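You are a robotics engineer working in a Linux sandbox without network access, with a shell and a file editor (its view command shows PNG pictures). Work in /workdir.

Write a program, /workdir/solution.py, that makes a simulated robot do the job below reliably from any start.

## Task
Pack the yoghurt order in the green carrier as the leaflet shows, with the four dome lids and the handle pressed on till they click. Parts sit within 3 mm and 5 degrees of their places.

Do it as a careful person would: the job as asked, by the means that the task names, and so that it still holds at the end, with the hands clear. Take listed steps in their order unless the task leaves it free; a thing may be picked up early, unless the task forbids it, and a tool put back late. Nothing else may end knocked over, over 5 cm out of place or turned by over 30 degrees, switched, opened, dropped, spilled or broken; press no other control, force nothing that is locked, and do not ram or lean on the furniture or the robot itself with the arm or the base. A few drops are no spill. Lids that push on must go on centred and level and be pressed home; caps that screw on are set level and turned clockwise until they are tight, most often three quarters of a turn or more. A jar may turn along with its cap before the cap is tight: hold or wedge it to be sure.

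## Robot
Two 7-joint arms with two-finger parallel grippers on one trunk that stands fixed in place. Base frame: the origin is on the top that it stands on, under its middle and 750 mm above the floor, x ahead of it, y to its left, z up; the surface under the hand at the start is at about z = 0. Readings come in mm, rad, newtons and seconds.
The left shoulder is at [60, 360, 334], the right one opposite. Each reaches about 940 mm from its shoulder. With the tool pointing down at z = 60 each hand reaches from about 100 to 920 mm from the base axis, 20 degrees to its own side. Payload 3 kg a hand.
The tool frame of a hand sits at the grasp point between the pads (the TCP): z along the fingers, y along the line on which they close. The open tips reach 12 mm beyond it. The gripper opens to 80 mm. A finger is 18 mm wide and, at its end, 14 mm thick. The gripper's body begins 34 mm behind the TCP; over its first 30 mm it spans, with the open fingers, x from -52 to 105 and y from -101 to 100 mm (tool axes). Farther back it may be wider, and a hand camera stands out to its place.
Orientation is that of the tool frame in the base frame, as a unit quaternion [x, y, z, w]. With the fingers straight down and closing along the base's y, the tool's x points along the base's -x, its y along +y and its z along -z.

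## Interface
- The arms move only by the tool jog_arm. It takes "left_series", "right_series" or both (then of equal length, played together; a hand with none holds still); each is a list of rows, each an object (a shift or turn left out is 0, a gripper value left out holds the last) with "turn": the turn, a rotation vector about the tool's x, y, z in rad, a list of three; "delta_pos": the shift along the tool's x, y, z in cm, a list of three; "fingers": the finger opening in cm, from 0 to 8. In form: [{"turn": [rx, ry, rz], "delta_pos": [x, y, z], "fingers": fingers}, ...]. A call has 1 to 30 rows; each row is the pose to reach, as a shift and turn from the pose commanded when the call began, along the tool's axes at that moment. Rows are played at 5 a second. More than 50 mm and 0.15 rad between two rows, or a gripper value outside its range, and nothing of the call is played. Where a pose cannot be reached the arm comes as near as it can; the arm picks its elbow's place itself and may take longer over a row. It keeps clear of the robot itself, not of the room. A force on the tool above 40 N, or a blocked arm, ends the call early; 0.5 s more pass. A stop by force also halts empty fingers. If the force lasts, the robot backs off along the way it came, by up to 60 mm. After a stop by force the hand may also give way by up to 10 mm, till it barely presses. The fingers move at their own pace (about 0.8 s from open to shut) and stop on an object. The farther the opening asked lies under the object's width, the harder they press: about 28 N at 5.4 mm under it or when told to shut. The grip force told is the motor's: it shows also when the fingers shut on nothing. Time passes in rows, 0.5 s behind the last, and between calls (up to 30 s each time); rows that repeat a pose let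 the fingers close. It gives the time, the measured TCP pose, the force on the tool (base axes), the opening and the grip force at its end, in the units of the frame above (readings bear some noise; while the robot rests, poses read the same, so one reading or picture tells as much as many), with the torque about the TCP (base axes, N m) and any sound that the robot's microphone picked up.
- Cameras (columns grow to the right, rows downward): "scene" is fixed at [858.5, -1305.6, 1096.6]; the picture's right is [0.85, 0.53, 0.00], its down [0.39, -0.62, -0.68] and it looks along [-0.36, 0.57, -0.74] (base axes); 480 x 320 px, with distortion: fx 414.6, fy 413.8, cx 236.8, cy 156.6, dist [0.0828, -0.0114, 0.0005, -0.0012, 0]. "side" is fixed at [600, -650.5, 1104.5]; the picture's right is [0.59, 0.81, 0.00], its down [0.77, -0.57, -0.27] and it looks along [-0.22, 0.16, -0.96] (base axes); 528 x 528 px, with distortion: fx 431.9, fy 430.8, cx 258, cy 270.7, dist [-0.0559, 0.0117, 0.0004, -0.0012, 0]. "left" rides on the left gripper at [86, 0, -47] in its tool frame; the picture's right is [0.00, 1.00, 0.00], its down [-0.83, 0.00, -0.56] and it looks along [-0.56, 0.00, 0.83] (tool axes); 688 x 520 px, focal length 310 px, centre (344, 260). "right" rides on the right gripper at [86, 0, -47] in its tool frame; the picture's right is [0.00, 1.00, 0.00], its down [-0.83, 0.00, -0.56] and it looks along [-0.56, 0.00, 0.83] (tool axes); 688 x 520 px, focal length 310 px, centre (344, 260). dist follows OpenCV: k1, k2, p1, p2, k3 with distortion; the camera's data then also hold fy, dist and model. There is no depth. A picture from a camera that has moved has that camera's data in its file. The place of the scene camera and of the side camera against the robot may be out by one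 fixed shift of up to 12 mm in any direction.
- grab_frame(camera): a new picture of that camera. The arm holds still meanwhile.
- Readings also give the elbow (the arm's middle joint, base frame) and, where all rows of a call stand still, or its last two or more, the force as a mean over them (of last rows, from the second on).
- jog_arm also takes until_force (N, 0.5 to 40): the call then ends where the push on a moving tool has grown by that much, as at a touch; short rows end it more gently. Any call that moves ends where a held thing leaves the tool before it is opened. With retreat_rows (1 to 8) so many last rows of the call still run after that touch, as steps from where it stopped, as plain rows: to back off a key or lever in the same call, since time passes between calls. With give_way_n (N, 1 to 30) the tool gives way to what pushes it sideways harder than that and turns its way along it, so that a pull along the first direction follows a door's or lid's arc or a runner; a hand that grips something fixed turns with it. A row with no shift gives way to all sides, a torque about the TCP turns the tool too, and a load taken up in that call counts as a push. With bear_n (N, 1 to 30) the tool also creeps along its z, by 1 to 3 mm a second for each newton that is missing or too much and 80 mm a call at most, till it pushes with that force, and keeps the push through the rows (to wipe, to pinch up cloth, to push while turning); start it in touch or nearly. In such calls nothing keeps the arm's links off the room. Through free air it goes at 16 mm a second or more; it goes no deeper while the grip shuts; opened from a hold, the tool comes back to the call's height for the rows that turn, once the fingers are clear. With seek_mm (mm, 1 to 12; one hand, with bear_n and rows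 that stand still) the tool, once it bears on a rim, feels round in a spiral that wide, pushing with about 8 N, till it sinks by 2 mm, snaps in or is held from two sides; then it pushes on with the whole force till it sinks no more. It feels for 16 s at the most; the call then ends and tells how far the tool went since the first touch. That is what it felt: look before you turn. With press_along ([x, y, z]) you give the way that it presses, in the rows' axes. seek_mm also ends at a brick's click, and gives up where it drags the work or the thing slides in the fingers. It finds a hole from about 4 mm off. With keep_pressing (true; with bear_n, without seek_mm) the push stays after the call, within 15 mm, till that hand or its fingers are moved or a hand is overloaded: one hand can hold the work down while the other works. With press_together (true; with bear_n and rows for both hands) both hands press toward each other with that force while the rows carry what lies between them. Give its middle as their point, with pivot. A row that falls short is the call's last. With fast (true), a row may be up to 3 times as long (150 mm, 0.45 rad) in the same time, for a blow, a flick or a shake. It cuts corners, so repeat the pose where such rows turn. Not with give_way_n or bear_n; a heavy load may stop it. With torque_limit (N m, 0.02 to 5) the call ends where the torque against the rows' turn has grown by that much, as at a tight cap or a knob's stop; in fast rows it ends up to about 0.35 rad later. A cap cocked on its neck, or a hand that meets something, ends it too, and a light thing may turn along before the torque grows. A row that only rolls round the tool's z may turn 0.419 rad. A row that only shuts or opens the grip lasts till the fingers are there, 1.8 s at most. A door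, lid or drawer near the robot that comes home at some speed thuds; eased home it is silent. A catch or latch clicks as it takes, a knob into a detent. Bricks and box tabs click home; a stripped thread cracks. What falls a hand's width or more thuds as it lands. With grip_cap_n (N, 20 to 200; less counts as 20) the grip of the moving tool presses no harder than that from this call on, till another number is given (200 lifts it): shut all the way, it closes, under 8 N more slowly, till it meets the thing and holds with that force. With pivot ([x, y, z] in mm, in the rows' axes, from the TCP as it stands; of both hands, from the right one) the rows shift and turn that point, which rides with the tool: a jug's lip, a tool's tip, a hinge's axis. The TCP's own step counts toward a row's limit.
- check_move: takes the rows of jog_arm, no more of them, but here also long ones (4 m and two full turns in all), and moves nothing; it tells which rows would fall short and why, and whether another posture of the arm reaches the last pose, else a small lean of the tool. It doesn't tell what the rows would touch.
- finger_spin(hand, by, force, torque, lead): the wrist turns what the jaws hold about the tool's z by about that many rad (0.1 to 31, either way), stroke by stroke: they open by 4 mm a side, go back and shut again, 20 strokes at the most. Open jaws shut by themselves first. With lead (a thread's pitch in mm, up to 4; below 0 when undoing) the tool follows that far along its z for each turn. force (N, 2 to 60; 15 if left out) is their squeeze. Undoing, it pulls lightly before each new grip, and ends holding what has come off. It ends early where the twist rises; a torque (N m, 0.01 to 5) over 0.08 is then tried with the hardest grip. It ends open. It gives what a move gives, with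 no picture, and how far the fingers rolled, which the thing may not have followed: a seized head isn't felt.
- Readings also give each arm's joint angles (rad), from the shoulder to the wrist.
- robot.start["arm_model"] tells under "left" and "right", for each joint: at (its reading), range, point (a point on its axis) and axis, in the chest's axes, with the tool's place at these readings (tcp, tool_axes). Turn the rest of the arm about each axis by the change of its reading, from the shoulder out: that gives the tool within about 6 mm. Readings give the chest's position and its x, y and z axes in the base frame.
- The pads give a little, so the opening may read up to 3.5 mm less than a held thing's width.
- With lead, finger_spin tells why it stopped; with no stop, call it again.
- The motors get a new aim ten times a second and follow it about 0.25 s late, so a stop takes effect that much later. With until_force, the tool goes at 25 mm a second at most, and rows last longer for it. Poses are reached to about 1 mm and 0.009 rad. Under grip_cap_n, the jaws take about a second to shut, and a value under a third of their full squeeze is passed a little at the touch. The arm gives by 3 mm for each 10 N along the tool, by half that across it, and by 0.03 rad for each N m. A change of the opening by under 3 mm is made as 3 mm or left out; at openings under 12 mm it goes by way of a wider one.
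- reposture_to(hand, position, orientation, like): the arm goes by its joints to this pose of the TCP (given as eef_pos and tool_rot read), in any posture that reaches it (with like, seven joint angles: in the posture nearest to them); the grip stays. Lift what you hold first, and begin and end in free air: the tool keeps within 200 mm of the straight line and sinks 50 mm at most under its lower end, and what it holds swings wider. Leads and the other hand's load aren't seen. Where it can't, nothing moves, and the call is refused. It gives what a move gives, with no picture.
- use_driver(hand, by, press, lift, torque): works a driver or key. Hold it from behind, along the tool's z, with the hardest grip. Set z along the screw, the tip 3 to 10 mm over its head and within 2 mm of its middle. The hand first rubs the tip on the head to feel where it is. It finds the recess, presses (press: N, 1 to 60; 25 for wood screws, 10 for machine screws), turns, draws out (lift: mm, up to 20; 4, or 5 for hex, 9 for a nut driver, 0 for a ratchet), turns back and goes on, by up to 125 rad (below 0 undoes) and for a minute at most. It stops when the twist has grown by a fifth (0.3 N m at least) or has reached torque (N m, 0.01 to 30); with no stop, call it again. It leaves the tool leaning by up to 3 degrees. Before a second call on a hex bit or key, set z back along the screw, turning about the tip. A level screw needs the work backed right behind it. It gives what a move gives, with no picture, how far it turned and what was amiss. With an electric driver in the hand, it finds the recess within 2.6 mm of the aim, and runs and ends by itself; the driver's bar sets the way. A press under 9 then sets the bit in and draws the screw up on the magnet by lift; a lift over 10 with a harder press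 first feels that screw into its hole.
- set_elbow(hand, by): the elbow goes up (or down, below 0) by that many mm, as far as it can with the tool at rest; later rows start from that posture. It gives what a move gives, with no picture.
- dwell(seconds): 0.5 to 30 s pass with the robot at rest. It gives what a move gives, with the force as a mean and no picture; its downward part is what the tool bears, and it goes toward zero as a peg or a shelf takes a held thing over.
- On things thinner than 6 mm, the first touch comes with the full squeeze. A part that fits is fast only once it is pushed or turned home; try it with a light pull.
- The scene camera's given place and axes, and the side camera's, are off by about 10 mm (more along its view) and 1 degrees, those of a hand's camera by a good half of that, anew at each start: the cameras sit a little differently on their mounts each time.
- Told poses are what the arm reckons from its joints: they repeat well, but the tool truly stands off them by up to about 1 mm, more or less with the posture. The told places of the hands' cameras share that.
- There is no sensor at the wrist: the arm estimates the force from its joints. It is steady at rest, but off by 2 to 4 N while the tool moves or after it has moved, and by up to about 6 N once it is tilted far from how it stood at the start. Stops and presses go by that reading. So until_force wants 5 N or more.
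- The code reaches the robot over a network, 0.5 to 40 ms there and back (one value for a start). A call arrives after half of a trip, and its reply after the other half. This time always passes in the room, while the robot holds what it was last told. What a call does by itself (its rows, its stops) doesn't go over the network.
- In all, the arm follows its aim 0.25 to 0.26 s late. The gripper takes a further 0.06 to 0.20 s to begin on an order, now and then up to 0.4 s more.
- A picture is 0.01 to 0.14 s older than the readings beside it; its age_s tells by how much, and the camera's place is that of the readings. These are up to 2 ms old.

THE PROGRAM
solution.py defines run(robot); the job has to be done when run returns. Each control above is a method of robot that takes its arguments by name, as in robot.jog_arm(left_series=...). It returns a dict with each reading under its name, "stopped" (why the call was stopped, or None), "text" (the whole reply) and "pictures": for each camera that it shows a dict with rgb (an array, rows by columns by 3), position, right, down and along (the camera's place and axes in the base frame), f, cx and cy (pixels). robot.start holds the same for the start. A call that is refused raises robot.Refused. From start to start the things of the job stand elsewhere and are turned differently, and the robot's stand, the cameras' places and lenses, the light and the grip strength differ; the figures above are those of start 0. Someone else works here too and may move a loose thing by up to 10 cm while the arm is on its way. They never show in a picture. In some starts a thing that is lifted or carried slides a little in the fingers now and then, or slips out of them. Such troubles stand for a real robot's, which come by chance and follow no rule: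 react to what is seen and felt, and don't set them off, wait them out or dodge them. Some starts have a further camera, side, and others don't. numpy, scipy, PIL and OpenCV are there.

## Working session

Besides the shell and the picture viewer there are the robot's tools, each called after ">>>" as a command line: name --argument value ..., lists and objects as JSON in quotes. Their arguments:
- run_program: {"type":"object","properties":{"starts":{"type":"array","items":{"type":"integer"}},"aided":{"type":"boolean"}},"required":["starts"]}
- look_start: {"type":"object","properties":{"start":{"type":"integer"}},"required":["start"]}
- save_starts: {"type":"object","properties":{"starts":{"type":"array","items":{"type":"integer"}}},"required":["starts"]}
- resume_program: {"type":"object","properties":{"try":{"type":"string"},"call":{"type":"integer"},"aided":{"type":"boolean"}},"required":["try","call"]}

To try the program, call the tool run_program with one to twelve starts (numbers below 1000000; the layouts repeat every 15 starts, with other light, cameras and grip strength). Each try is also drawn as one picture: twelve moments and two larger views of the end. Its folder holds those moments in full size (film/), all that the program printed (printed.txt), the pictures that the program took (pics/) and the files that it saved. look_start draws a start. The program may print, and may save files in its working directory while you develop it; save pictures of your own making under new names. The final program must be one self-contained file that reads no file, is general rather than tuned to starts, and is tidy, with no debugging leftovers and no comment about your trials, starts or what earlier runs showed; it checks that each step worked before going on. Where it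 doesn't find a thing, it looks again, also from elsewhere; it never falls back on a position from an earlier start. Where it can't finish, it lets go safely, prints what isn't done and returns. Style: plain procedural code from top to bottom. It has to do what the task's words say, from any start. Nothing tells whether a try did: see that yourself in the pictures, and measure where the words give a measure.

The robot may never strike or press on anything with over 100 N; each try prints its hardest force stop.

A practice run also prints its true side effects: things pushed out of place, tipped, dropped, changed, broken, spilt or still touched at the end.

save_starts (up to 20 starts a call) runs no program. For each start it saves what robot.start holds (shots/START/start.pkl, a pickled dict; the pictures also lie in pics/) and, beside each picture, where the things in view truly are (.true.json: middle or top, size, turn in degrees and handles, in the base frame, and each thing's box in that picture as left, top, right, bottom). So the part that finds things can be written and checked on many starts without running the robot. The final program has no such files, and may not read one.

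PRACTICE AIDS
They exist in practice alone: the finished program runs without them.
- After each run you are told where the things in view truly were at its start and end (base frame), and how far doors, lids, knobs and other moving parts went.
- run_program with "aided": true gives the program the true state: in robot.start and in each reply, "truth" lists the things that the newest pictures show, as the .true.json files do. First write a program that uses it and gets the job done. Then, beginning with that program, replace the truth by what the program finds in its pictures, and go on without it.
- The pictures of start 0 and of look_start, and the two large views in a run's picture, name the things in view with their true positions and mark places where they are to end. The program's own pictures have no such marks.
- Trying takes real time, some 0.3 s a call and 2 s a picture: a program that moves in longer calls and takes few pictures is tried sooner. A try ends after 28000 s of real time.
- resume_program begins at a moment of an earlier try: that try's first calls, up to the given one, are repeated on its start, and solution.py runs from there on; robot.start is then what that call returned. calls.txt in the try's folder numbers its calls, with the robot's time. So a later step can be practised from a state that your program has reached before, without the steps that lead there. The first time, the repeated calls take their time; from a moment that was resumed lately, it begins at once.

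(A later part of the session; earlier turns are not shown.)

```bash
cd /workdir && cat src/g_find.py
```

```text
# ---------------------------------------------------------------- finding things

CELL = 2.0
MAP_X, MAP_Y = np.arange(40, 700, CELL), np.arange(-1100, 150, CELL)
YAWS = np.radians(np.arange(0, 180, 3))
COUNTS = {"leaflet": 1, "carrier": 1, "rack": 1, "handle": 1, "spoon": 4,
          "pot": 4, "honey": 2, "berry": 2, "granola": 2, "lid": 4}
LEAST_SCORE = {"carrier": 0.4, "rack": 0.4, "handle": 0.3, "spoon": 0.27,
               "pot": 0.36, "honey": 0.28, "berry": 0.28, "granola": 0.28, "lid": 0.25}

# Where else a round part may come to stand when it falls: at which level, and whether upside down.
LANDINGS = {"pot": [(42, False), (MAT_TOP, True)], "honey": [(42, False), (90, False)],
            "lid": [(42, False), (70, False), (MAT_TOP - 2, True), (42, True)]}
LANDINGS["berry"] = LANDINGS["granola"] = LANDINGS["lid"] + [(88, False), (72, True), (86, True)]

# A part's colour, and circles (radius, height) on which it shows.
TUB_FACES = [(r, z) for r in (7, 15) for z in (-0.1, 21.7)]
COLOURS = {"pot": ("blue", [(25.1, 37), (26.2, 48)]), "honey": ("amber", [(17.1, 8), (17.1, 27)]),
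           "berry": ("purple", TUB_FACES + [(21, 21.7)]), "granola": ("brown", TUB_FACES + [(21, 21.7)])}
CARRIER_COLOUR = np.array([0.54, 1, 0.74])  # in neutral light


def hue_is(world, colour, name):
    """Which of the RGB values have a part's colour, once the light's cast is taken out."""
    red, green, blue = np.moveaxis(colour * world["balance"] + 4.0, -1, 0)
    if name == "green":
        return (green > 1.25 * red) & (green > 1.05 * blue)
    if name == "blue":
        return (red < 0.84 * green) & (blue > 0.95 * green)
    if name == "purple":
        return (red > 1.25 * green) & (blue > 1.15 * green)
    return (red > 1.12 * green) & (blue < (0.53 if name == "amber" else 0.85) * green)


def colours_at(world, view, points, others):
    """The colours of those points that a view shows."""
    return sample(view["colour"], project(world, view, points)[None])[0][in_sight(world, view, points, others)]


def balance_colours(world, carrier, views):
    length, width, top, _ = BLOCKS["carrier"]
    border = carried(carrier["pose"], rectangle(0, 0, top, length / 2 - 8, width / 2 - 8, 8)[0])
    colour = np.median(np.vstack([colours_at(world, view, border, []) for view in views]), 0)
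    world["balance"] = CARRIER_COLOUR * colour[1] / colour


def from_above(world, views, level, feature):
    """The mean over the views of a feature of the table's map, with all taken to lie at one level."""
    points = grid(MAP_X, MAP_Y, [level]).reshape(len(MAP_X), len(MAP_Y), 3)
    total, count = 0, 0.3
    for view in views:
        places = project(world, view, points)
        eye = camera_pose(world, view)[:3, 3]
        valid = sample(view["free"], places) * (norm(points - eye) < 1.75 * (eye[Z] - level))
        total, count = total + valid * feature(sample(view["colour"], places)), count + valid
    return total / count


def edge_directions(colour):
    """Edges as complex numbers: twice their normal's angle, with a length from 0 to 1."""
    root = np.sqrt(colour + 8)
    slope = cv2.Sobel(root, -1, 0, 1) + 1j * cv2.Sobel(root, -1, 1, 0)
    return (slope ** 2).sum(2) / ((np.abs(slope) ** 2).sum(2) + 2.5)


def peaks(score, count, apart):
    """Places and values of the highest peaks of a map."""
    score = score.astype(np.float32)
    top = score >= cv2.dilate(score, np.ones((int(2 * apart / CELL) + 1,) * 2, np.uint8))
    i, j = np.nonzero(top & (score > 1e-3))
    order = np.argsort(-score[i, j])[:count]
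    return [(MAP_X[i[k]], MAP_Y[j[k]], score[i[k], j[k]]) for k in order]


def search(image, points, values, yaws, count, apart=20):
    """Poses (x, y, yaw) where a pattern of points with values best matches a map.

    A complex map and values hold edge directions, which turn with the pattern.
    """
    half = int(norm(points[:, :2]).max() / CELL) + 5
    scores = []
    for yaw in yaws:
        cells = np.round(carried(turn(Z, yaw), points)[:, :2] / CELL).astype(int) + half
        pattern = np.zeros((2 * half + 1,) * 2, complex)
        np.add.at(pattern, tuple(cells.T), values * (np.exp(2j * yaw) if np.iscomplexobj(values) else 1))
        scores.append(sum(
            cv2.filter2D(part(image).astype(np.float32), -1, cv2.GaussianBlur(part(pattern).copy(), (0, 0), 0.9),
                         borderType=cv2.BORDER_CONSTANT) for part in (np.real, np.imag)[:1 + np.iscomplexobj(values)]))
    turned = np.take(yaws, np.argmax(scores, 0))
    return [(x, y, turned[np.searchsorted(MAP_X, x), np.searchsorted(MAP_Y, y)])
            for x, y, _ in peaks(np.max(scores, 0), count, apart)]


def directions(ways):
    return -(ways[:, X] + 1j * ways[:, Y]) ** 2


def carrier_guesses(world, views):
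    """Where the map shows a green top with pockets."""
    length, width, top, openings = BLOCKS["carrier"]
    green = from_above(world, views, MAT_TOP + top, lambda colour: hue_is(world, colour, "green"))
    points = grid(span(-141, 141, CELL), span(-101, 101, CELL), [0])
    values = np.where((np.abs(points[:, :2]) < [length / 2, width / 2]).all(1), 1.0, -1.0)
    for x, y, radius in openings[:6]:
        values[norm(points[:, :2] - [x, y]) < radius] = 0
    return [shift(x, y, MAT_TOP) @ turn(Z, yaw) for x, y, yaw in search(green, points, values, YAWS, 1)]


def rack_guesses(world, views):
    length, width, top, _ = BLOCKS["rack"]
    points, ways = rectangle(0, 0, 0, length / 2, width / 2, CELL)
    image = from_above(world, views, MAT_TOP + top, edge_directions)
    return [shift(x, y, MAT_TOP) @ turn(Z, yaw) for x, y, yaw in search(image, points, directions(ways), YAWS, 8)]


def flipped(kind):
    """Turns a part upside down where it stands."""
    return shift(z=HEIGHTS[kind]) @ turn(Y, np.pi)


def standing_guesses(world, views, kind, level, count, upside_down=False):
    """Where the map shows a circle like the upper end of a part that stands at a level."""
    points, ways = circle(0, 0, 0, PROFILES[kind][0 if upside_down else -1][0], 90)
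    image = from_above(world, views, level + HEIGHTS[kind], edge_directions)
    return [shift(x, y, level) @ (flipped(kind) if upside_down else np.eye(4))
            for x, y, _ in search(image, points, directions(ways), [0.0], count)]


def lying_guesses(world, views, kind):
    """Poses on its side, all round each patch of the part's colour."""
    name, circles = COLOURS[kind]
    radius, offset = np.mean(circles, 0)
    image = from_above(world, views, radius + 5, lambda colour: hue_is(world, colour, name))
    return [shift(x, y, radius + 5) @ turn(Z, yaw) @ turn(Y, np.radians(lean)) @ shift(z=-offset)
            for x, y, share in peaks(cv2.GaussianBlur(image, (0, 0), 4), 10, 40) if share > 0.15
            for yaw in np.arange(8) * np.pi / 4 for lean in (55, 85)]


def line_rays(world, view):
    """The rays to both ends of each straight line in a picture."""
    grey = np.sqrt(255 * view["colour"].mean(-1)).astype(np.uint8)
    ends = cv2.createLineSegmentDetector().detect(grey)[0].reshape(-1, 2, 2)
    focal, middle = view["lens"]
    ends = (ends[norm(ends[:, 1] - ends[:, 0]) > 22] - middle) / focal
    return np.insert(ends, Z, 1, -1) @ camera_pose(world, view)[:3, :3].T


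def support(world, view, points, ways):
    """For each set of edge points with their directions, the share that a view bears out."""
    places = project(world, view, points)
    along = project(world, view, points + ways) - places
    u, v = np.moveaxis(along / (norm(along)[..., None] + 1e-9), -1, 0)
    a, b, c = np.moveaxis(sample(view["tensor"], places), -1, 0)
    return (np.maximum(4 * (v * v * a - 2 * u * v * b + u * u * c) - 3 * (a + c), 0) / (a + c + 10)).mean(-1)


def stray_lines(world, views):
    """The ends of straight edges in space that are on no known thing, those best borne out first."""
    eyes, rays = [camera_pose(world, view)[:3, 3] for view in views], [line_rays(world, view) for view in views]
    lines = []
    for i, j in np.argwhere(~np.eye(len(views), dtype=bool)):
        planes = np.cross(rays[j][:, 0], rays[j][:, 1])
        depths = planes @ (eyes[j] - eyes[i]) / (rays[i] @ planes.T + 1e-9)
        ends = (eyes[i] + np.swapaxes(depths, 1, 2)[..., None] * rays[i][:, None]).reshape(-1, 2, 3)
        lengths = norm(ends[:, 1] - ends[:, 0])
        lines.append(ends[(np.abs(ends[..., Z] - 90) < 92).all(1) & (lengths > 35) & (lengths < 112)])
    lines = world["random"].permutation(np.concatenate(lines))[:30000]
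    lines = lines[world["tree"].query(lines)[0].max(1) > 9]
    ways = lines[:, 1:] - lines[:, :1]
    points = lines[:, :1] + np.linspace(0.05, 0.95, 14)[:, None] * ways
    chosen = []
    for ends in lines[np.argsort(-sum(support(world, view, points, ways / 100) for view in views))[:1000]]:
        if all(norm(ends.mean(0) - other.mean(0)) > 6 for other in chosen):
            chosen.append(ends)
    return chosen[:60]


def fallen_flat_guesses(world, views, kind):
    """Poses of a flat part that put one of its long edges on a stray line."""
    loop = mirrored(PLATES[kind][1])
    own = [line_frame(a, b) for a, b in sides(loop) if norm(b - a) > 50]
    points, ways = polygon(loop, 5 if kind == "handle" else 2.5)
    guessed = []
    for a, b in stray_lines(world, views):
        poses = (np.array([line_frame(a, b), line_frame(b, a)])[:, None, None]
                 @ turn(Z, np.radians(np.arange(0, 360, 10)))[:, None] @ np.linalg.inv(own)).reshape(-1, 4, 4)
        turned_ways = ways @ np.swapaxes(poses[:, :3, :3], 1, 2)
        shares = sum(support(world, view, carried(poses, points), turned_ways) for view in views)
        guessed.append((shares.max(), poses[np.argmax(shares)]))
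    return [pose for _, pose in sorted(guessed, key=lambda guess: -guess[0])[:15]]


def rack_seats(world, kind):
    """The slots for a kind, with the rack either way round."""
    slots = RACK_SLOTS[kind] if things_of(world, "rack") else []
    return [("rack", side * x, side * y, 4) for side in (1, -1) for x, y in slots]


def seat_pose(world, seat):
    return things_of(world, seat[0])[0]["pose"] @ shift(*seat[1:])


def block_of(thing):
    """The carrier or the rack, if the thing sits in one."""
    return thing.get("seat", [None])[0]


def usual_guesses(world, views, kind):
    """Guesses at a thing where such things stand, each with its spread and the score that it needs."""
    least = LEAST_SCORE[kind]
    if kind in BLOCKS:
        poses = (carrier_guesses if kind == "carrier" else rack_guesses)(world, views)
        return [dict(kind=kind, pose=pose, spread=[6, 6, 2, 0, 0, 2], least=least) for pose in poses]
    if kind in PLATES:
        return [dict(kind=kind, pose=seat_pose(world, seat), seat=seat, spread=[1.5] * 6, least=least)
                for seat in rack_seats(world, kind)]
    return [dict(kind=kind, pose=pose, spread=[4, 4, 3, 9, 9, 0], least=least)
            for pose in standing_guesses(world, views, kind, MAT_TOP - 2, 40)]


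def toppled_guesses(world, views, kind):
    poses = lying_guesses(world, views, kind) if kind in ("pot", "honey") else []
    return [dict(kind=kind, pose=pose, spread=[5, 5, 6, 11, 11, 0], least=LEAST_SCORE[kind]) for pose in poses]


def dropped_guesses(world, views, kind):
    """Guesses at a part that may have landed any way: on the mat, on the carrier, or in one of its seats."""
    if kind in BLOCKS:
        return usual_guesses(world, views, kind)
    least = 1.25 * LEAST_SCORE[kind]
    guessed = usual_guesses(world, views, kind) + toppled_guesses(world, views, kind)
    if kind in PLATES:
        raised_seats = [shift(z=z) @ thing["pose"] for thing in guessed for z in (13, 26)]
        guessed += [dict(kind=kind, pose=pose, spread=[3, 3, 4, 4, 4, 10], least=0.66 if kind == "spoon" else 0.5)
                    for pose in raised_seats + fallen_flat_guesses(world, views, kind)]
    else:
        guessed += [dict(kind=kind, pose=pose, spread=[4, 4, 3, 9, 9, 0], least=least)
                    for level, upside_down in LANDINGS[kind]
                    for pose in standing_guesses(world, views, kind, level, 12, upside_down)]
    if kind not in TUBS + CLICKING:
        guessed += [dict(kind=kind, pose=seat_pose(world, seat), seat=seat, spread=[1, 1, 1, 1, 1, 0], least=least)
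                    for step in STEPS for other, seat in open_seats(world, step) if other == kind]
    return guessed


def shown_colours(world, thing, views, circles):
    """The colours that the views show on some circles of a round part, where these face the camera."""
    points = np.vstack([circle(0, 0, z, r, 24)[0] for r, z in circles])
    outward = points * [1, 1, 0] / norm(points[:, :2])[:, None]
    past_end = points[:, 2:] - np.clip(points[:, 2:], 0, HEIGHTS[thing["kind"]])
    normals = np.where(past_end, np.sign(past_end) * [0, 0, 1], outward)
    colours = [np.zeros((0, 3))]
    for view in views:
        rays = (np.linalg.inv(thing["pose"]) @ camera_pose(world, view))[:3, 3] - points
        facing = points[(normals * rays).sum(1) > 0.4 * norm(rays)]
        if len(facing):
            colours.append(colours_at(world, view, carried(thing["pose"], facing), neighbours(world, thing)))
    return np.vstack(colours)


def colour_share(world, thing, views):
    """How much of the part's coloured area shows that colour; a third if the views show none of the area."""
    if thing["kind"] not in COLOURS:
        return 1.0
    name, circles = COLOURS[thing["kind"]]
    hits = hue_is(world, shown_colours(world, thing, views, circles), name)
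    return (hits.sum() + 1) / (len(hits) + 3)


def looks_right(world, thing, views):
    """Whether a thing shows its colour. A tub also has to show print on its top, or none on its foot."""
    if thing["kind"] in TUBS:
        tensor = shown_colours(world, thing, [dict(view, colour=view["tensor"]) for view in views], TUB_FACES)
        is_printed = (tensor[:, 0] + tensor[:, 2] > 12).sum() > 0.2 * len(tensor)
        if is_printed == is_upside_down(thing):
            return False
    return colour_share(world, thing, views) > 0.2


def cap_end_first(world, jar, views):
    """A honey jar with its frame the right way up: the gold cap is less red than the honey."""
    redness = []
    for level in (5, 40):
        colours = shown_colours(world, jar, views, [(17, level)]) + 8
        redness.append(np.log(colours[:, 0] / colours[:, 1]).mean() if len(colours) else np.nan)
    trace("redness", np.array(redness) * 100)
    if redness[1] > redness[0] + 0.04:
        return fit(world, dict(jar, pose=jar["pose"] @ flipped("honey")), views, small_spread(jar))
    return jar


def views_of(world, views, point, most=6):
    """The views that show a point best."""
    around = point + np.array([[0, 0, 0], [15, 15, 0], [-15, -15, 0]])
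    seeing = [view for view in views if in_sight(world, view, around, []).all()]
    return sorted(seeing, key=lambda view: norm(camera_pose(world, view)[:3, 3] - point))[:most]


def things_of(world, kind):
    return [thing for thing in world["things"] if thing["kind"] == kind]


def missing(world, kind):
    return COUNTS[kind] - len(things_of(world, kind))


def gap_to(thing, points):
    """How far the nearest of some points is outside a thing; below 0 it is inside."""
    planes = HULLS[thing["kind"]] @ np.linalg.inv(thing["pose"])
    return (points @ planes[:, :3].T + planes[:, 3]).max(-1).min()


def place_is_taken(world, thing):
    """Whether a known thing has this one's seat, or else is in the middle of it, or the other way round."""
    if "seat" in thing:
        return not open_seats(world, [(thing["kind"], thing["seat"])])
    others = [other for other in world["things"] if not (thing["kind"] in TUBS and other["kind"] == "pot")]
    return any(gap_to(outer, centre(inner)) < (0 if outer["kind"] in BLOCKS else 8)
               for other in others for outer, inner in ((other, thing), (thing, other)))


def in_the_way(world, kind, seat):
    """The loose parts that are in or over a seat."""
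    room = dict(kind=kind, pose=seat_pose(world, seat))
    flatten = shift(z=centre(room)[Z]) @ np.diag([1, 1, 0, 1])
    return [thing for other in (*PROFILES, *PLATES) for thing in things_of(world, other)
            if not block_of(thing) and gap_to(room, carried(flatten @ thing["pose"], SURFACES[other])) < 1]


def unrest(world, thing):
    """How far a loose part is from a pose that it can rest in: it would float, or reach into something."""
    if thing["kind"] in BLOCKS or "seat" in thing:
        return 0
    points = carried(thing["pose"], SURFACES[thing["kind"]])
    floats, sinks = points[:, Z].min() - (0 if is_aslant(thing) else MAT_TOP), -points[:, Z].min()
    for other in neighbours(world, thing):
        floats = min(floats, gap_to(other, points))
        if other["kind"] not in BLOCKS and "lid" not in (thing["kind"], other["kind"]):
            sinks = max(sinks, -gap_to(other, points) - 6)
    return max(floats, sinks)


def merit(world, thing):
    return thing["score"] - max(unrest(world, thing) - 2, 0) / 40


def is_aslant(thing):
    return thing["kind"] in PROFILES and 55 < abs(tilt(thing["pose"]) - 90) < 86.5


def refit(world, thing, views, spread):
    """Fits a thing again. A part on the mat is also tried level, and leaning every way as on the mat's edge."""
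    free = fit(world, thing, views, spread)
    normal = free["pose"][:3, Y]
    if thing["kind"] in PLATES and abs(normal[Z]) > 0.99:
        pose = stepped(free["pose"], np.r_[0, 0, 0, np.cross(normal, [0, 0, normal[Z]])], centre(free))
        level = fit(world, dict(thing, pose=pose), views, np.multiply(spread, [1, 1, 1, 0, 1, 0]))
        return level if level["score"] > free["score"] - 0.06 else free
    fits = [free]
    x, y, z = centre(thing) - [0, 0, HEIGHTS[thing["kind"]] / 2]
    if thing["kind"] in PROFILES and "seat" not in thing and abs(tilt(thing["pose"]) - 90) > 55 and z < 25:
        poses = [shift(x, y, MAT_TOP), *(shift(x, y, 5.5) @ turn(Z, np.radians(np.arange(0, 360, 72))) @ turn(Y, 0.18))]
        way_up = flipped(thing["kind"]) if is_upside_down(thing) else np.eye(4)
        fits += [fit(world, dict(thing, pose=pose @ way_up), views, [3.5, 3.5, 1, 4, 4, 0]) for pose in poses]
    return max(fits, key=lambda seen: merit(world, seen))


def find_kind(world, views, kind, guesses):
    """Adds the missing things of one kind that the views show near the guesses."""
    found = []
    for thing in guesses(world, views, kind) if missing(world, kind) else []:
        near = views_of(world, views, centre(thing))
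        if len(near) > 1 and not place_is_taken(world, thing) and colour_share(world, thing, near) > 0.12:
            thing = fit(world, thing, near, thing["spread"])
            if thing["score"] > 0.6 * thing["least"]:
                thing = refit(world, thing, near, np.multiply(thing["spread"], 0.6))
                found += [thing] * int(merit(world, thing) > thing["least"] and looks_right(world, thing, near))
    found.sort(key=lambda thing: -merit(world, thing) - 0.1 * (block_of(thing) == "rack"))
    trace("cands", kind, [(round(float(merit(world, t)), 2), *centre(t).round().astype(int).tolist(), int(tilt(t["pose"])), *t.get("seat", [])[:1]) for t in found[:8]]) if found else 0
    for thing in found:
        if missing(world, kind) and not place_is_taken(world, thing):
            near = views_of(world, views, centre(thing))
            world["things"].append(cap_end_first(world, thing, near) if kind == "honey" else thing)


def find_lid_on_tub(world, views):
    """Adds a missing lid, level or cocked, where something hides the colour of a packed tub."""
    cocked = turn(Z, np.radians(np.arange(0, 360, 45))) @ shift(4, 0, 16) @ turn(Y, 0.45)
    for tub in [thing for thing in world["things"] if thing["kind"] in TUBS and block_of(thing)]:
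        near = views_of(world, views, centre(tub))
        if missing(world, "lid") and colour_share(world, tub, near) < 0.15:
            poses = tub["pose"] @ [shift(z=7), *cocked]
            world["things"].append(best_fit(world, dict(kind="lid"), poses, near, [3, 3, 3, 6, 6, 0]))
            trace("stacked lid", centre(world["things"][-1]), tilt(world["things"][-1]["pose"]), world["things"][-1]["score"], truth(world, world["things"][-1]))


def triangulated(world, first, second):
    """Points in space from the features that two views share."""
    sift = cv2.SIFT_create(contrastThreshold=0.02)
    (spots, marks), (other_spots, other_marks) = [
        sift.detectAndCompute(cv2.cvtColor(view["rgb"], cv2.COLOR_RGB2GRAY), view["free"]) for view in (first, second)]
    pairs = [a for a, b in cv2.BFMatcher().knnMatch(marks, other_marks, 2) if a.distance < 0.8 * b.distance]
    if not pairs:
        return np.zeros((0, 3))
    places = np.array([[spots[pair.queryIdx].pt, other_spots[pair.trainIdx].pt] for pair in pairs])
    rays = (places - first["lens"][1]) / first["lens"][0]
    cameras = [np.linalg.inv(camera_pose(world, view))[:3] for view in (first, second)]
    points = cv2.triangulatePoints(*cameras, rays[:, 0].T, rays[:, 1].T)
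    points = (points[:3] / points[3]).T
    return points[norm(project(world, first, points) - places[:, 0]) < 1]


def find_leaflet(world, views):
    """Adds the leaflet's stand: the sloping plane with the most printed features, fitted to its lines."""
    points = np.vstack([triangulated(world, view, other) for i, view in enumerate(views) for other in views[:i][-3:]])
    points = points[(points[:, Z] > 70) & (points[:, Z] < 300) & (np.abs(points[:, X]) < 400)]
    best = []
    for yaw in np.radians(np.arange(-40, 41)):
        levels = points @ (turn(Z, yaw) @ turn(Y, LEAFLET_SLOPE))[:3, Z]
        for level in levels:
            on_plane = np.abs(levels - level) < 3.5
            if on_plane.sum() > len(best):
                best, foot = points[on_plane], turn(Z, yaw) @ shift(levels[on_plane].mean() / np.sin(LEAFLET_SLOPE))
    if len(best) > 15:
        middle = foot @ shift(y=np.median(best @ foot[:3, Y]))
        guessed = [dict(kind="leaflet", pose=middle @ shift(y=y)) for y in range(-120, 121, 20)]
        near = sorted(views, key=lambda view: norm(view["tool"][:3, 3] - centre(guessed[6])))[:8]
        found = [fit(world, thing, near, [2, 7, 0, 0, 0, 0.7], others=[]) for thing in guessed]
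        trace("leaflet", len(best), [(round(t["score"], 2), t["points"], int(t["pose"][Y, 3])) for t in found])
        world["things"].append(max(found, key=lambda thing: thing["score"]))
```

```bash
cd /workdir && cat src/d_move.py src/h_plan.py
```

```text
# ---------------------------------------------------------------- moving


def note(world, reply):
    """Keeps a reply's readings, and tells whether its move ran to the end."""
    world["reading"] = reply
    world["clicks"] += "snap" in str(reply.get("heard", ""))
    shift_off, turn_off = between(world["aim"], tool_pose(world))
    arrived = not reply["stopped"] and norm(shift_off) < 2.5 and norm(turn_off) < 0.025
    sprung = not reply["stopped"] and norm(np.array(reply["right_contact_force"])) > 7
    if not arrived and not sprung:
        world["aim"] = tool_pose(world)
    return arrived


def tool_pose(world, hand="right"):
    pose = shift(*world["reading"][hand + "_eef_pos"])
    pose[:3, :3] = Rotation.from_quat(world["reading"][hand + "_tool_rot"]).as_matrix()
    return pose


def finger_gap(world):
    return world["reading"]["right_finger_gap"]


def straight_rows(start, end, step):
    move, spin = between(start, end)
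    count = int(min(max(norm(move) / step, norm(spin) / 0.12), 29)) + 1
    return [{"delta_pos": list(move * i / count / 10), "turn": list(spin * i / count)}
            for i in range(1, count + 1)]


def glide(world, target, step=25, **options):
    """Moves the tool along a straight line, and tells whether it got there."""
    rows = straight_rows(world["aim"], target, step)
    world["aim"] = target
    return note(world, world["robot"].jog_arm(right_series=rows, **options))


def set_fingers(world, gap, hand="right"):
    note(world, world["robot"].jog_arm(**{hand + "_series": [{"fingers": gap / 10}] * 2}, grip_cap_n=20))


def reposture(world, hand, tool, joints):
    return world["robot"].reposture_to(hand=hand, position=list(tool[:3, 3]), like=list(joints),
                                       orientation=list(Rotation.from_matrix(tool[:3, :3]).as_quat()))


def swing(world, joints):
    """Moves the arm by its joints, and tells whether it got there. The robot may refuse the way."""
    tool = arm_frames(joints)[3]
    reply = reposture(world, "right", tool, joints)
    world["aim"] = tool
    return note(world, reply)


def travel(world, goal):
    """Takes the arm through free air to a posture, and tells whether it got there."""
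    for straight in (True, False, False):
        way = find_way(world, goal, straight)
        with suppress(world["robot"].Refused):
            return way is not None and all(swing(world, joints) for joints in way)
    world["refused"].append(goal)
    return False


def glide_left(world, target, step=40, **options):
    """Moves the left tool along a straight line, and tells whether it got there."""
    note(world, world["robot"].jog_arm(left_series=straight_rows(tool_pose(world, "left"), target, step), **options))
    shift_off, turn_off = between(tool_pose(world, "left"), target)
    trace("left", shift_off, turn_off * 57, np.array(world["reading"]["left_joint angles"]))
    return norm(shift_off) < 4 and norm(turn_off) < 0.05


def park_left_arm(world):
    """Takes the left hand up and away to its own side, and tells whether it is out of the way."""
    rest = shift(*(LEFT_SHOULDER - SHOULDER)) @ arm_frames(LEFT_REST)[3]
    glide_left(world, shift(z=350 - tool_pose(world, "left")[Z, 3]) @ tool_pose(world, "left"))
    glide_left(world, rest)
    with suppress(world["robot"].Refused):
        note(world, reposture(world, "left", rest, LEFT_REST))
    return tool_pose(world, "left")[Y, 3] > 250


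# ---------------------------------------------------------------- planning grips and ways

# Ways to grip a part: the turn about its axis, how high over its foot the fingertips end, its width
# there, the opening to take it with, and a cost.
GRIPS = {
    "pot": [(0, 35, 54, 76, 0)],
    "berry": [(0, 11, 50, 70, 0)],
    "granola": [(0, 11, 50, 70, 0)],
    "lid": [(0, 10.5, 58, 78, 0)],
    "honey": [(0, 26, 33, 54, 0), (0, 35, 33, 54, 1)],
    "spoon": [(90, 75, 23, 36, 0), (0, 80, 2, 20, 3)],
    "handle": [(0, 118, 4, 24, 0)],
}

# For a part that is upside down: how far past its foot the fingertips end, its width there, and the opening.
FOOT_GRIPS = {"pot": (22, 46, 70), "berry": (14, 57, 76), "granola": (14, 57, 76), "lid": (13, 62, 80),
              "honey": (18, 34, 54)}

# Where on its axis a part that has fallen over may be gripped.
SIDE_LEVELS = {"pot": (44, 30), "honey": (34, 24)}
LYING = {"pot": 84, "honey": 90, "spoon": 90, "handle": 90}  # the tilt at which a part lies

# Where a lying flat part may be pinched, and its width there: the spoon's bowl and the handle's side bars.
PINCHES = {"spoon": [(0, 83, 23)], "handle": [(43, 111, 14), (-43, 111, 14)]}

# How deep a part goes into its seat, and how far short of that it may be let go.
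SEAT_DEPTH = {"pot": 30, "berry": 8, "granola": 8, "lid": 18, "honey": 22, "spoon": 28, "handle": 26}
DROPS = {"pot": (0, 8), "honey": (0, 6, 12, 17, 21), "spoon": (0, 8, 16)}
PINCH_DROPS = {"spoon": (20,)}  # any deeper, the slot may lever it out of the fingertips
HOVER = 60  # how high over its place the hand begins a straight way down
LOOSE = 9  # by how much the fingers open to let go in the carrier


def refresh_obstacles(world):
    world["cloud"] = cloud_of([thing for thing in world["things"] if thing is not world["held"]])
    world["tree"] = cKDTree(world["cloud"])


def cloud_of(things):
    """Points on the things and on the arm's own foot."""
    foot = [circle(*SHOULDER[:2], z, 72, 30)[0] for z in span(0, 260, 16)]
    return np.vstack(foot + [carried(thing["pose"], SURFACES[thing["kind"]]) for thing in things])


def moving_room(world, tools, floor):
    """For each tool pose, how far the hand and what it holds stay from the things and from a floor."""
    room = hand_room(tools, hand_boxes(finger_gap(world)), world["cloud"], floor)
    if world["held"] is None:
        return room
    points = SURFACES[world["held"]["kind"]]
    box = np.array([[points.min(0), points.max(0)]])
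    return np.minimum(room, hand_room(tools @ world["in_hand"], box, world["cloud"], floor))


def spins(kind):
    """The turns about its own axis after which a part looks the same."""
    return turn(Z, np.radians(np.arange(0, 360, 180 if kind in PLATES else 15)))


def side_grip(level, lean, back):
    return shift(z=level) @ pointing_down(0, lean) @ shift(z=-back)


def top_grip(tips, yaw, lean):
    return shift(z=tips + 12 * np.cos(np.radians(lean)) + 9 * abs(np.sin(np.radians(lean)))) @ pointing_down(yaw, lean)


def pinch_grip(x, level, lean):
    """Takes a lying flat part by its edges, with the lowest corner of each fingertip."""
    side, corner = np.sign(lean), 9 * np.sign(90 - abs(lean))
    return shift(x, 3 * side, level) @ pointing_down(90, lean) @ shift(-side * corner, 0, -12)


def is_upside_down(part):
    return part["kind"] in PROFILES and tilt(part["pose"]) > 140


def grips(part):
    """The grips on a part, cheapest first, each with the tool's pose in the part's frame."""
    kind, found = part["kind"], []
    if is_upside_down(part):
        depth, width, opening = FOOT_GRIPS[kind]
        return [dict(pose=turn(X, np.pi) @ top_grip(-depth, 0, lean), width=width, opening=opening, cost=abs(lean) / 20)
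                for lean in (0, 10, -10, 20, -20, 30)]
    for yaw, tips, width, opening, cost in GRIPS[kind]:
        for lean in range(-30, 71, 10):
            hard_to_see = (kind in PLATES and lean > 35) * (12 if yaw == 90 and lean > 45 else 2)
            found.append(dict(pose=top_grip(tips, yaw, lean), width=width, opening=opening,
                              cost=cost + abs(lean - 3) / 20 + hard_to_see))
    if kind in PINCHES and tilt(part["pose"]) > 35:
        found += [dict(pose=pinch_grip(x, level, lean), width=width, opening=width + 10, feels=True,
                       cost=abs(lean) / 10 + 6 * (lean > 0))
                  for x, level, width in PINCHES[kind] for lean in (-30, -40, -50, -65, -90, 65, 90)]
    if kind in SIDE_LEVELS and tilt(part["pose"]) > 35:
        for level, lean, back in grid(SIDE_LEVELS[kind], [-100, -85, -70, -45, -40, 50, 55, 60, 75, 90], [0, 6]):
            found.append(dict(found[0], pose=side_grip(level, lean, back), cost=abs(lean) / 20 + (6 - back) / 12))
        found += [dict(found[0], pose=side_grip(24, lean, 6), opening=found[0]["width"] + 12, cost=6)
                  for lean in (-105, -90, -75, 105, 120, 135)]
    return sorted(found, key=lambda grip: grip["cost"])


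def levelled(part):
    """A part's pose; a round one is turned about its axis till its y is level."""
    pose = part["pose"]
    return pose if part["kind"] in PLATES else pose @ turn(Z, np.arctan2(pose[Z, Y], pose[Z, X]))


def raised(tools, height):
    """Tool poses moved upward, as far as that goes without a shift along the line of closing."""
    up = [0, 0, 1] - tools[..., Z, Y, None] * tools[..., :3, Y]
    return shift(*np.moveaxis(height * up / norm(up)[..., None], -1, 0)) @ tools


def best_reach(world, tools, gap, hover, cloud, floor, limit):
    """Of some tool poses the one best reached from above: its cost, index and hover posture."""
    boxes = hand_boxes(gap)
    lowest = carried(tools, box_corners(boxes).reshape(-1, 3))[..., Z].min(-1)
    cloud = cloud[norm(cloud - tools[0, :3, 3]) < 420]
    best = limit, None, None
    for i in np.flatnonzero((lowest > floor + 1) & (tilt(tools) > 105) & (np.abs(tools[:, Z, Y]) < 0.5)):
        if hand_room(tools[i], boxes, cloud, -np.inf) < 1.5:
            continue
        path = np.array([raised(tools[i], share * hover) for share in (1, 0.5, 0.25, 0.1, 0)])
        joints, cost = best_posture(world, path[[0, -1]])
        if cost < best[0]:
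            room = hand_room(path, boxes, cloud, -np.inf).min()
            cost += max(12 - room, 0) ** 2 / 20 + world["random"].uniform(0, world["doubt"])
            if room > 1.5 and cost < best[0]:
                best = cost, i, joints
    return best


def plan_pick(world, part, grip, limit):
    tools = levelled(part) @ spins(part["kind"]) @ grip["pose"]
    cloud = cloud_of([thing for thing in world["things"] if thing is not part])
    floor = np.clip(carried(part["pose"], SURFACES[part["kind"]])[:, Z].min() + 3, 3, MAT_TOP)
    cost, i, joints = best_reach(world, tools, grip["opening"], HOVER, cloud, floor, limit)
    return None if i is None else dict(cost=cost, part=part, grip=grip, tool=tools[i], joints=joints)


def plan_place(world, part, grip, goals, limit):
    """The best way to bring a part, held like this, to one of the goals."""
    kind, best = part["kind"], None
    for goal in goals:
        block = block_of(goal)
        if block == "carrier" and kind in CLICKING and "feels" in grip:
            continue
        cloud = cloud_of([thing for thing in world["things"] if thing is not part and not (block and (
            thing["kind"] == block or norm(thing["pose"][:2, 3] - goal["poses"][0, :2, 3]) < 10))])
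        floor = MAT_TOP + HEIGHTS.get(block, 0)
        for drop in (PINCH_DROPS if "feels" in grip else DROPS).get(kind, (0,)) if block else (0,):
            poses = shift(z=drop) @ goal["poses"]
            hover = HOVER + (SEAT_DEPTH[kind] - drop if block else 0)
            extra = goal["cost"] + drop / 12 + (drop / 15) ** 2
            if extra < limit:
                cost, i, joints = best_reach(world, poses @ grip["pose"], grip["width"] + LOOSE, hover, cloud, floor,
                                             limit - extra)
                if i is not None:
                    limit = cost + extra
                    best = dict(cost=limit, goal=goal, pose=poses[i], drop=drop, hover=hover, joints=joints)
    return best


def plan_transfer(world, part, goals, limit):
    """The best pick of a part that lets it be brought to one of the goals."""
    best = None
    for grip in grips(part):
        take = grip["cost"] + 1 < limit and plan_pick(world, part, grip, limit - grip["cost"] - 0.5)
        place = take and plan_place(world, part, grip, goals, limit - grip["cost"] - take["cost"])
        if place:
            limit = grip["cost"] + take["cost"] + place["cost"]
            best = dict(take, place=place, cost=limit)
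    return best


def seat_goal(world, kind, seat):
    return dict(seat=seat, poses=seat_pose(world, seat) @ spins(kind), cost=0)


def open_seats(world, seats):
    filled = [thing.get("seat") for thing in world["things"]]
    return [(kind, seat) for kind, seat in seats if seat not in filled]


def off_mat(world, spots):
    """How far places are outside the part of the mat on which things stood at first."""
    return (spots @ world["mat"][:, :2].T + world["mat"][:, 2]).max(1)


def spare_spots(world, part, shoulder):
    """The middles of the roomiest free places on the mat that are handy for an arm."""
    others = cKDTree(cloud_of([thing for thing in world["things"] if thing is not part])[:, :2])
    spots = grid(MAP_X[::8], MAP_Y[::8])
    spots = spots[off_mat(world, spots) < -25]
    room = others.query(spots)[0]
    worth = np.minimum(room, 130) - np.abs(norm(spots - shoulder[:2]) - 480) / 4
    chosen = []
    for i in np.argsort(-worth):
        if room[i] > 50 and all(norm(spots[i] - other) > 70 for other in chosen):
            chosen.append(spots[i])
    return chosen


def spare_goals(world, part):
    """Where a part can be left to be taken again: in the rack, standing, or else lying with its top to the arm."""
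    kind = part["kind"]
    way_up = flipped(kind) if is_upside_down(part) else np.eye(4)
    goals = [seat_goal(world, kind, seat) for other, seat in open_seats(world, world["slots"]) if other == kind]
    for spot in spare_spots(world, part, SHOULDER)[:3]:
        if kind in PROFILES:
            goals.append(dict(poses=shift(*spot, MAT_TOP) @ way_up @ spins(kind), cost=0))
        if kind in LYING:
            inward = np.arctan2(SHOULDER[Y] - spot[Y], SHOULDER[X] - spot[X])
            lying = (turn(Y, np.radians(LYING[kind])) @ turn(Z, np.pi / 2 * (kind in PLATES))
                     @ shift(z=-HEIGHTS[kind] / 2))
            level = MAT_TOP - carried(lying, SURFACES[kind])[:, Z].min()
            poses = shift(*spot, level) @ turn(Z, inward + np.radians([0, 30, -30, 60, -60])) @ lying
            righting = dict(pose=pinch_grip(*PINCHES[kind][0][:2], -40) if kind in PLATES
                            else side_grip(SIDE_LEVELS[kind][0], 60, 6), opening=GRIPS[kind][0][3])
            goals += [dict(poses=pose @ turn(Z, [0, np.pi]), cost=15) for pose in poses
                      if plan_pick(world, dict(part, pose=pose), righting, 6)]
    return goals


def plan_drag(world, part):
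    """Where to press on a lying part, and the way to draw it that leaves most room round it."""
    cloud = cloud_of([thing for thing in world["things"] if thing is not part])
    tools = shift(*centre(part)) @ np.array([top_grip(5, *way) for way in grid(range(0, 360, 15), (0, 25, 45))])
    _, i, joints = best_reach(world, tools, 0, HOVER, cloud, 0, 30)
    others, best = cKDTree(cloud[:, :2]), None
    for way in [] if i is None else circle(0, 0, 0, 90, 24)[0]:
        moves = shift(*np.outer(way, [0.15, 0.3, 0.6, 1]))
        points = carried(moves @ part["pose"], SURFACES[part["kind"]])[..., :2]
        worth = others.query(points)[0].min(1).sum() - 3 * max(off_mat(world, points[-1]).max(), 0)
        if (best is None or worth > best["worth"]) and hand_room(moves @ tools[i], hand_boxes(0), cloud, 0).min() > 1.5:
            best = dict(worth=worth, way=way, tool=tools[i], joints=joints)
    return best


def unpacked(world, kind):
    return [thing for thing in things_of(world, kind) if block_of(thing) != "carrier"]


def hemmed_in(world):
    """The loose round parts that will be hard to take once the carrier has filled up to their step."""
    later = dict(world, things=[thing for thing in world["things"] if thing["kind"] not in PROFILES], doubt=0)
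    parts = []
    for step in STEPS:
        later["things"] += [dict(kind=kind, pose=seat_pose(world, seat)) for kind, seat in step]
        refresh_obstacles(later)
        parts += [part for part in world["things"] if part["kind"] in PROFILES and part["kind"] in dict(step)
                  and not any(plan_pick(later, part, grip, 12) for grip in grips(part))]
    return parts


def next_parts(world, kind, seat):
    """The parts to choose from for a seat, standing ones first. But what is in the way has to go, from the top down."""
    topmost = sorted(in_the_way(world, kind, seat), key=lambda part: centre(part)[Z])[-1:]
    return topmost or sorted(unpacked(world, kind), key=lambda part: tilt(part["pose"]) > 35)


def plan_next(world, kind, seat):
    """The best plan to fill a seat; or else to move a part to where it can be gripped better, or to turn it over."""
    parts, best = next_parts(world, kind, seat), None
    for part in parts:
        if part["kind"] == kind and not is_upside_down(part):
            best = plan_transfer(world, part, [seat_goal(world, kind, seat)], best["cost"] if best else 30) or best
    for part in parts:
        if best is None and is_upside_down(part):
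            takes = [plan_pick(world, part, grip, 30) for grip in grips(part)]
            best = min(filter(None, takes), key=lambda take: take["cost"] + take["grip"]["cost"], default=None)
        elif best is None and not block_of(part):
            best = plan_transfer(world, part, spare_goals(world, part), 55)
    return best
```

```bash
cd /workdir && cat src/i_see.py src/k_job.py
```

```text
# ---------------------------------------------------------------- looking about

SURVEY = [((x, y, 20), 375, (y - SHOULDER[Y]) / 14, lean)
          for x, lean, way in ((230, 48, 1), (480, 28, -1)) for y in range(-880, 0, 160)[::way]]
# Ways to look at a place: the distance, the yaw and the lean.
STEEP, LOW, BEHIND = [(290, 0, 34), (290, 70, 25), (290, -80, 25)], [(300, -20, 55), (280, 40, 65)], [(310, 170, -8)]


def look_at(world, target, distance, yaw, lean):
    """A list with a view of a point from about that way; empty if the arm can't take one."""
    for farther, turned, leaned in sorted(grid([0, 60], [0, 25, -25, 60, -60, 180], [0, 15, -15, -35]),
                                          key=lambda change: np.abs(change) @ [0.5, 0.6, 1]):
        aim = CAMERA @ [0, -0.12 * (distance + farther), distance + farther, 1]
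        tool = shift(*target) @ pointing_down(yaw + turned, lean + leaned) @ shift(*-aim[:3])
        if moving_room(world, tool, max(world["floor"], 100)) > 20:
            joints, cost = best_posture(world, tool[None])
            if cost < 5 and np.abs(joints[4]) < 2 and travel(world, joints):
                return [look(world)]
    return []


def survey(world, twist=0):
    """Views of the whole table."""
    return [view for target, *way in SURVEY for view in look_around(world, target, [way], twist)]


def look_around(world, target, ways, twist=0):
    return [view for distance, yaw, lean in ways for view in look_at(world, target, distance, yaw + twist, lean)]


def calibrate(world, views, twist):
    """Finds the carrier, and from views all round it where the camera sits on the hand."""
    world["mount"] = CAMERA
    for pose in carrier_guesses(world, views):
        around = look_around(world, pose[:3, 3] + [0, 0, HEIGHTS["carrier"]], STEEP + BEHIND + LOW[:1], twist)
        if len(around) > 2:
            carrier = fit(world, dict(kind="carrier", pose=pose), around[:1], [8, 8, 6, 0, 0, 2])
            carrier["pose"][Z, 3] = MAT_TOP
            views += around
            for share in (1, 0.4):
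                spread, mount_spread = share * np.array([[6, 6, 0, 0, 0, 1], [4, 4, 7, 0.5, 0.5, 0.5]])
                near = views_of(world, views, centre(carrier), 10)
                carrier = fit(world, carrier, near, spread, mount_spread=mount_spread)
            trace("calibrated", carrier["score"], carrier["pose"][:3, 3], between(CAMERA, world["mount"]))
            if carrier["score"] > 0.45:
                world["things"].append(carrier)
                balance_colours(world, carrier, around)
                return True
    return False


def find_missing(world, views):
    """Adds all things that are not known yet and that the views show."""
    if missing(world, "leaflet"):
        find_leaflet(world, views)
    for kind in LEAST_SCORE:
        for guesses in (usual_guesses, toppled_guesses):
            find_kind(world, views, kind, guesses)
    refresh_obstacles(world)


def take_stock(world):
    """Looks over the table till all things are found, and tells whether the job can begin."""
    for twist in (0, 30, -30):
        views = survey(world, twist)
        if things_of(world, "carrier") or calibrate(world, views, twist):
            find_missing(world, views)
        if not things_of(world, "spoon") + things_of(world, "handle"):
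            world["things"] = [thing for thing in world["things"] if thing["kind"] != "rack"]
        trace("stock", twist, {kind: missing(world, kind) for kind in COUNTS if missing(world, kind)})
        if not any(missing(world, kind) for kind in COUNTS):
            break
    if missing(world, "carrier") or missing(world, "leaflet"):
        return False
    on_mat = [carried(thing["pose"], SURFACES[thing["kind"]])[:, :2] for thing in world["things"]
              if tilt(thing["pose"]) < 4 and abs(thing["pose"][Z, 3] - MAT_TOP) < 4]
    world["mat"], world["floor"] = hull_planes(np.vstack(on_mat)), MAT_TOP
    world["slots"] = [(thing["kind"], thing["seat"]) for thing in world["things"] if block_of(thing)]
    for thing in [thing for thing in world["things"] if is_aslant(thing)]:
        trace("aslant", thing["kind"], centre(thing), tilt(thing["pose"]), thing["score"])
        views = look_around(world, centre(thing), STEEP[1:] + LOW)
        update_things(world, views)
        find_missing(world, views)
        trace("aslant", thing["kind"], centre(thing), tilt(thing["pose"]), thing["score"])
    return True


def is_there(world, thing, views, share=0.75):
    score = thing["score"] / LEAST_SCORE[thing["kind"]]
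    return score > 1.5 or score > share and colour_share(world, thing, views) > 0.12


def forget(world, thing):
    world["things"] = [other for other in world["things"] if other is not thing]


def follow(world, kind, views, search_too=False):
    """Moves the carrier or the rack, with all in it, to where the views show it. False if they show that it is gone."""
    for block in things_of(world, kind):
        seen = fit(world, block, views, small_spread(block))
        if search_too and not is_there(world, seen, views, 1):
            anew = dict(world, things=[])
            find_kind(anew, views, kind, usual_guesses)
            seen = (anew["things"] or [seen])[0]
            if seen["pose"][:3, X] @ block["pose"][:3, X] < 0:
                seen["pose"] = seen["pose"] @ turn(Z, np.pi)
        trace(kind, seen["score"], seen["points"], (seen["pose"] - block["pose"])[:3, 3])
        if is_there(world, seen, views):
            move = seen["pose"] @ np.linalg.inv(block["pose"])
            for thing in world["things"]:
                if thing is block or block_of(thing) == kind:
                    thing["pose"] = move @ thing["pose"]
        elif seen["points"] > 15:
            return False
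    return True


def update_things(world, views):
    """Checks the loose things that the views show, and forgets those that are gone."""
    for thing in world["things"]:
        near = views_of(world, views, centre(thing))
        if len(near) < 2 or thing["kind"] == "leaflet" or block_of(thing) == "carrier" or thing is world["held"]:
            continue
        if thing["kind"] in BLOCKS:
            follow(world, thing["kind"], near, True)
            continue
        seen = refit(world, thing, near, small_spread(thing))
        if is_there(world, seen, near, 0.9):
            thing.update(seen)
        elif seen["points"] > 30:
            trace("gone", thing["kind"], centre(thing), seen["score"])
            forget(world, thing)
    refresh_obstacles(world)


def unexplained(world, view):
    """A view without the edges of the known things."""
    kept = np.ones_like(view["free"])
    for thing in world["things"]:
        eye = (np.linalg.inv(thing["pose"]) @ camera_pose(world, view))[:3, 3]
        points = carried(thing["pose"], edges(thing["kind"], eye)[0])
        for u, v in project(world, view, points)[in_sight(world, view, points, neighbours(world, thing))]:
            cv2.circle(kept, (round(u), round(v)), 4, 0, -1)
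    return dict(view, tensor=view["tensor"] * kept[..., None])


def find_dropped(world, views):
    """Adds the missing things wherever they have landed. All but the tubs could be mistaken for known things."""
    if any(missing(world, kind) for kind in LEAST_SCORE):
        find_lid_on_tub(world, views)
        masked = [unexplained(world, view) for view in views]
        for kind in LEAST_SCORE:
            find_kind(world, views if kind in TUBS else masked, kind, dropped_guesses)
        refresh_obstacles(world)


def look_again(world, place, kind):
    """Looks round a place, and then over the whole table, till no thing of the kind is missing."""
    twist = world["random"].uniform(-25, 25)
    views = look_around(world, [*place[:2], 30], STEEP, twist)
    update_things(world, views)
    if missing(world, kind):
        views += look_around(world, [*place[:2], 30], LOW, twist)
    find_dropped(world, views)
    if missing(world, kind):
        views += survey(world, twist)
        update_things(world, views)
        find_dropped(world, views)
        world["vain_searches"] += missing(world, kind) > 0


def small_spread(thing):
    """How far a known thing may be off, along and about its own axes."""
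    if thing["kind"] in BLOCKS:
        return [2, 2, 1, 0, 0, 0.7]
    if thing["kind"] in PLATES and abs(thing["pose"][Z, Y]) > 0.9999:
        return [2, 0.3, 2, 0, 2, 0]
    if thing["kind"] in PLATES:
        return [0.7] * 6 if block_of(thing) else [2] * 6
    return [2.5, 2.5, 1.8, 3, 3, 0]


# ---------------------------------------------------------------- the job


def move_out_hemmed_parts(world):
    """Moves parts out of tight places while the empty carrier still leaves room for the hand."""
    for doubt in (0, 1.5, 3, 3):
        parts = hemmed_in(world)
        if not parts:
            break
        world["doubt"] = doubt
        plans = [plan_transfer(world, part, spare_goals(world, part), 55) for part in parts]
        if any(plans):
            carry_out(world, min(filter(None, plans), key=lambda plan: plan["cost"]))


def pack(world):
    """Goes through the leaflet's steps. Seats near the arm's foot are hardest, so they come first."""
    for step in STEPS:
        for kind, seat in sorted(step, key=lambda item: norm(seat_pose(world, item[1])[:2, 3] - SHOULDER[:2])):
            for attempt in range(9):
                if open_seats(world, [(kind, seat)]) and world["vain_searches"] < 3:
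                    world["doubt"] = attempt / 2
                    transfer(world, kind, seat)
        if open_seats(world, step):
            return


def raise_hands(world):
    """Takes both hands up and out of the way, and tells whether they are."""
    glide(world, shift(z=max(330 - world["aim"][Z, 3], 0)) @ world["aim"])
    glide(world, shift(x=max(300 - world["aim"][X, 3], 0)) @ world["aim"])
    return park_left_arm(world)


def run(robot):
    world = dict(
        robot=robot,
        reading=robot.start,  # the robot's last reply
        things=[],  # what has been found: each with its kind, its pose and, once it sits in one, its seat
        held=None,  # the part in the right hand
        floor=160,  # the level to stay above; high until the table has been seen
        clicks=0,
        doubt=0,  # grows with each failed try; plans then vary, and may come nearer to the robot itself
        vain_searches=0,
        refused=[],  # postures that the robot would not go to
        balance=np.ones(3),  # takes the light's cast out of a colour
        random=np.random.default_rng(0),
    )
    world["aim"] = tool_pose(world)
    refresh_obstacles(world)
    try:
        if raise_hands(world) and take_stock(world):
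            move_out_hemmed_parts(world)
            pack(world)
            look_at(world, centre(things_of(world, "carrier")[0]), 380, 0, 34)  # takes the hand clear
    except robot.Refused as refusal:
        print("The robot refused a move:", refusal)
        world["aim"] = tool_pose(world)
        free_hand(world)
    left = [kind for step in STEPS for kind, _ in open_seats(world, step)]
    print("Not packed: " + ", ".join(left) if left else "The order is packed.")
```

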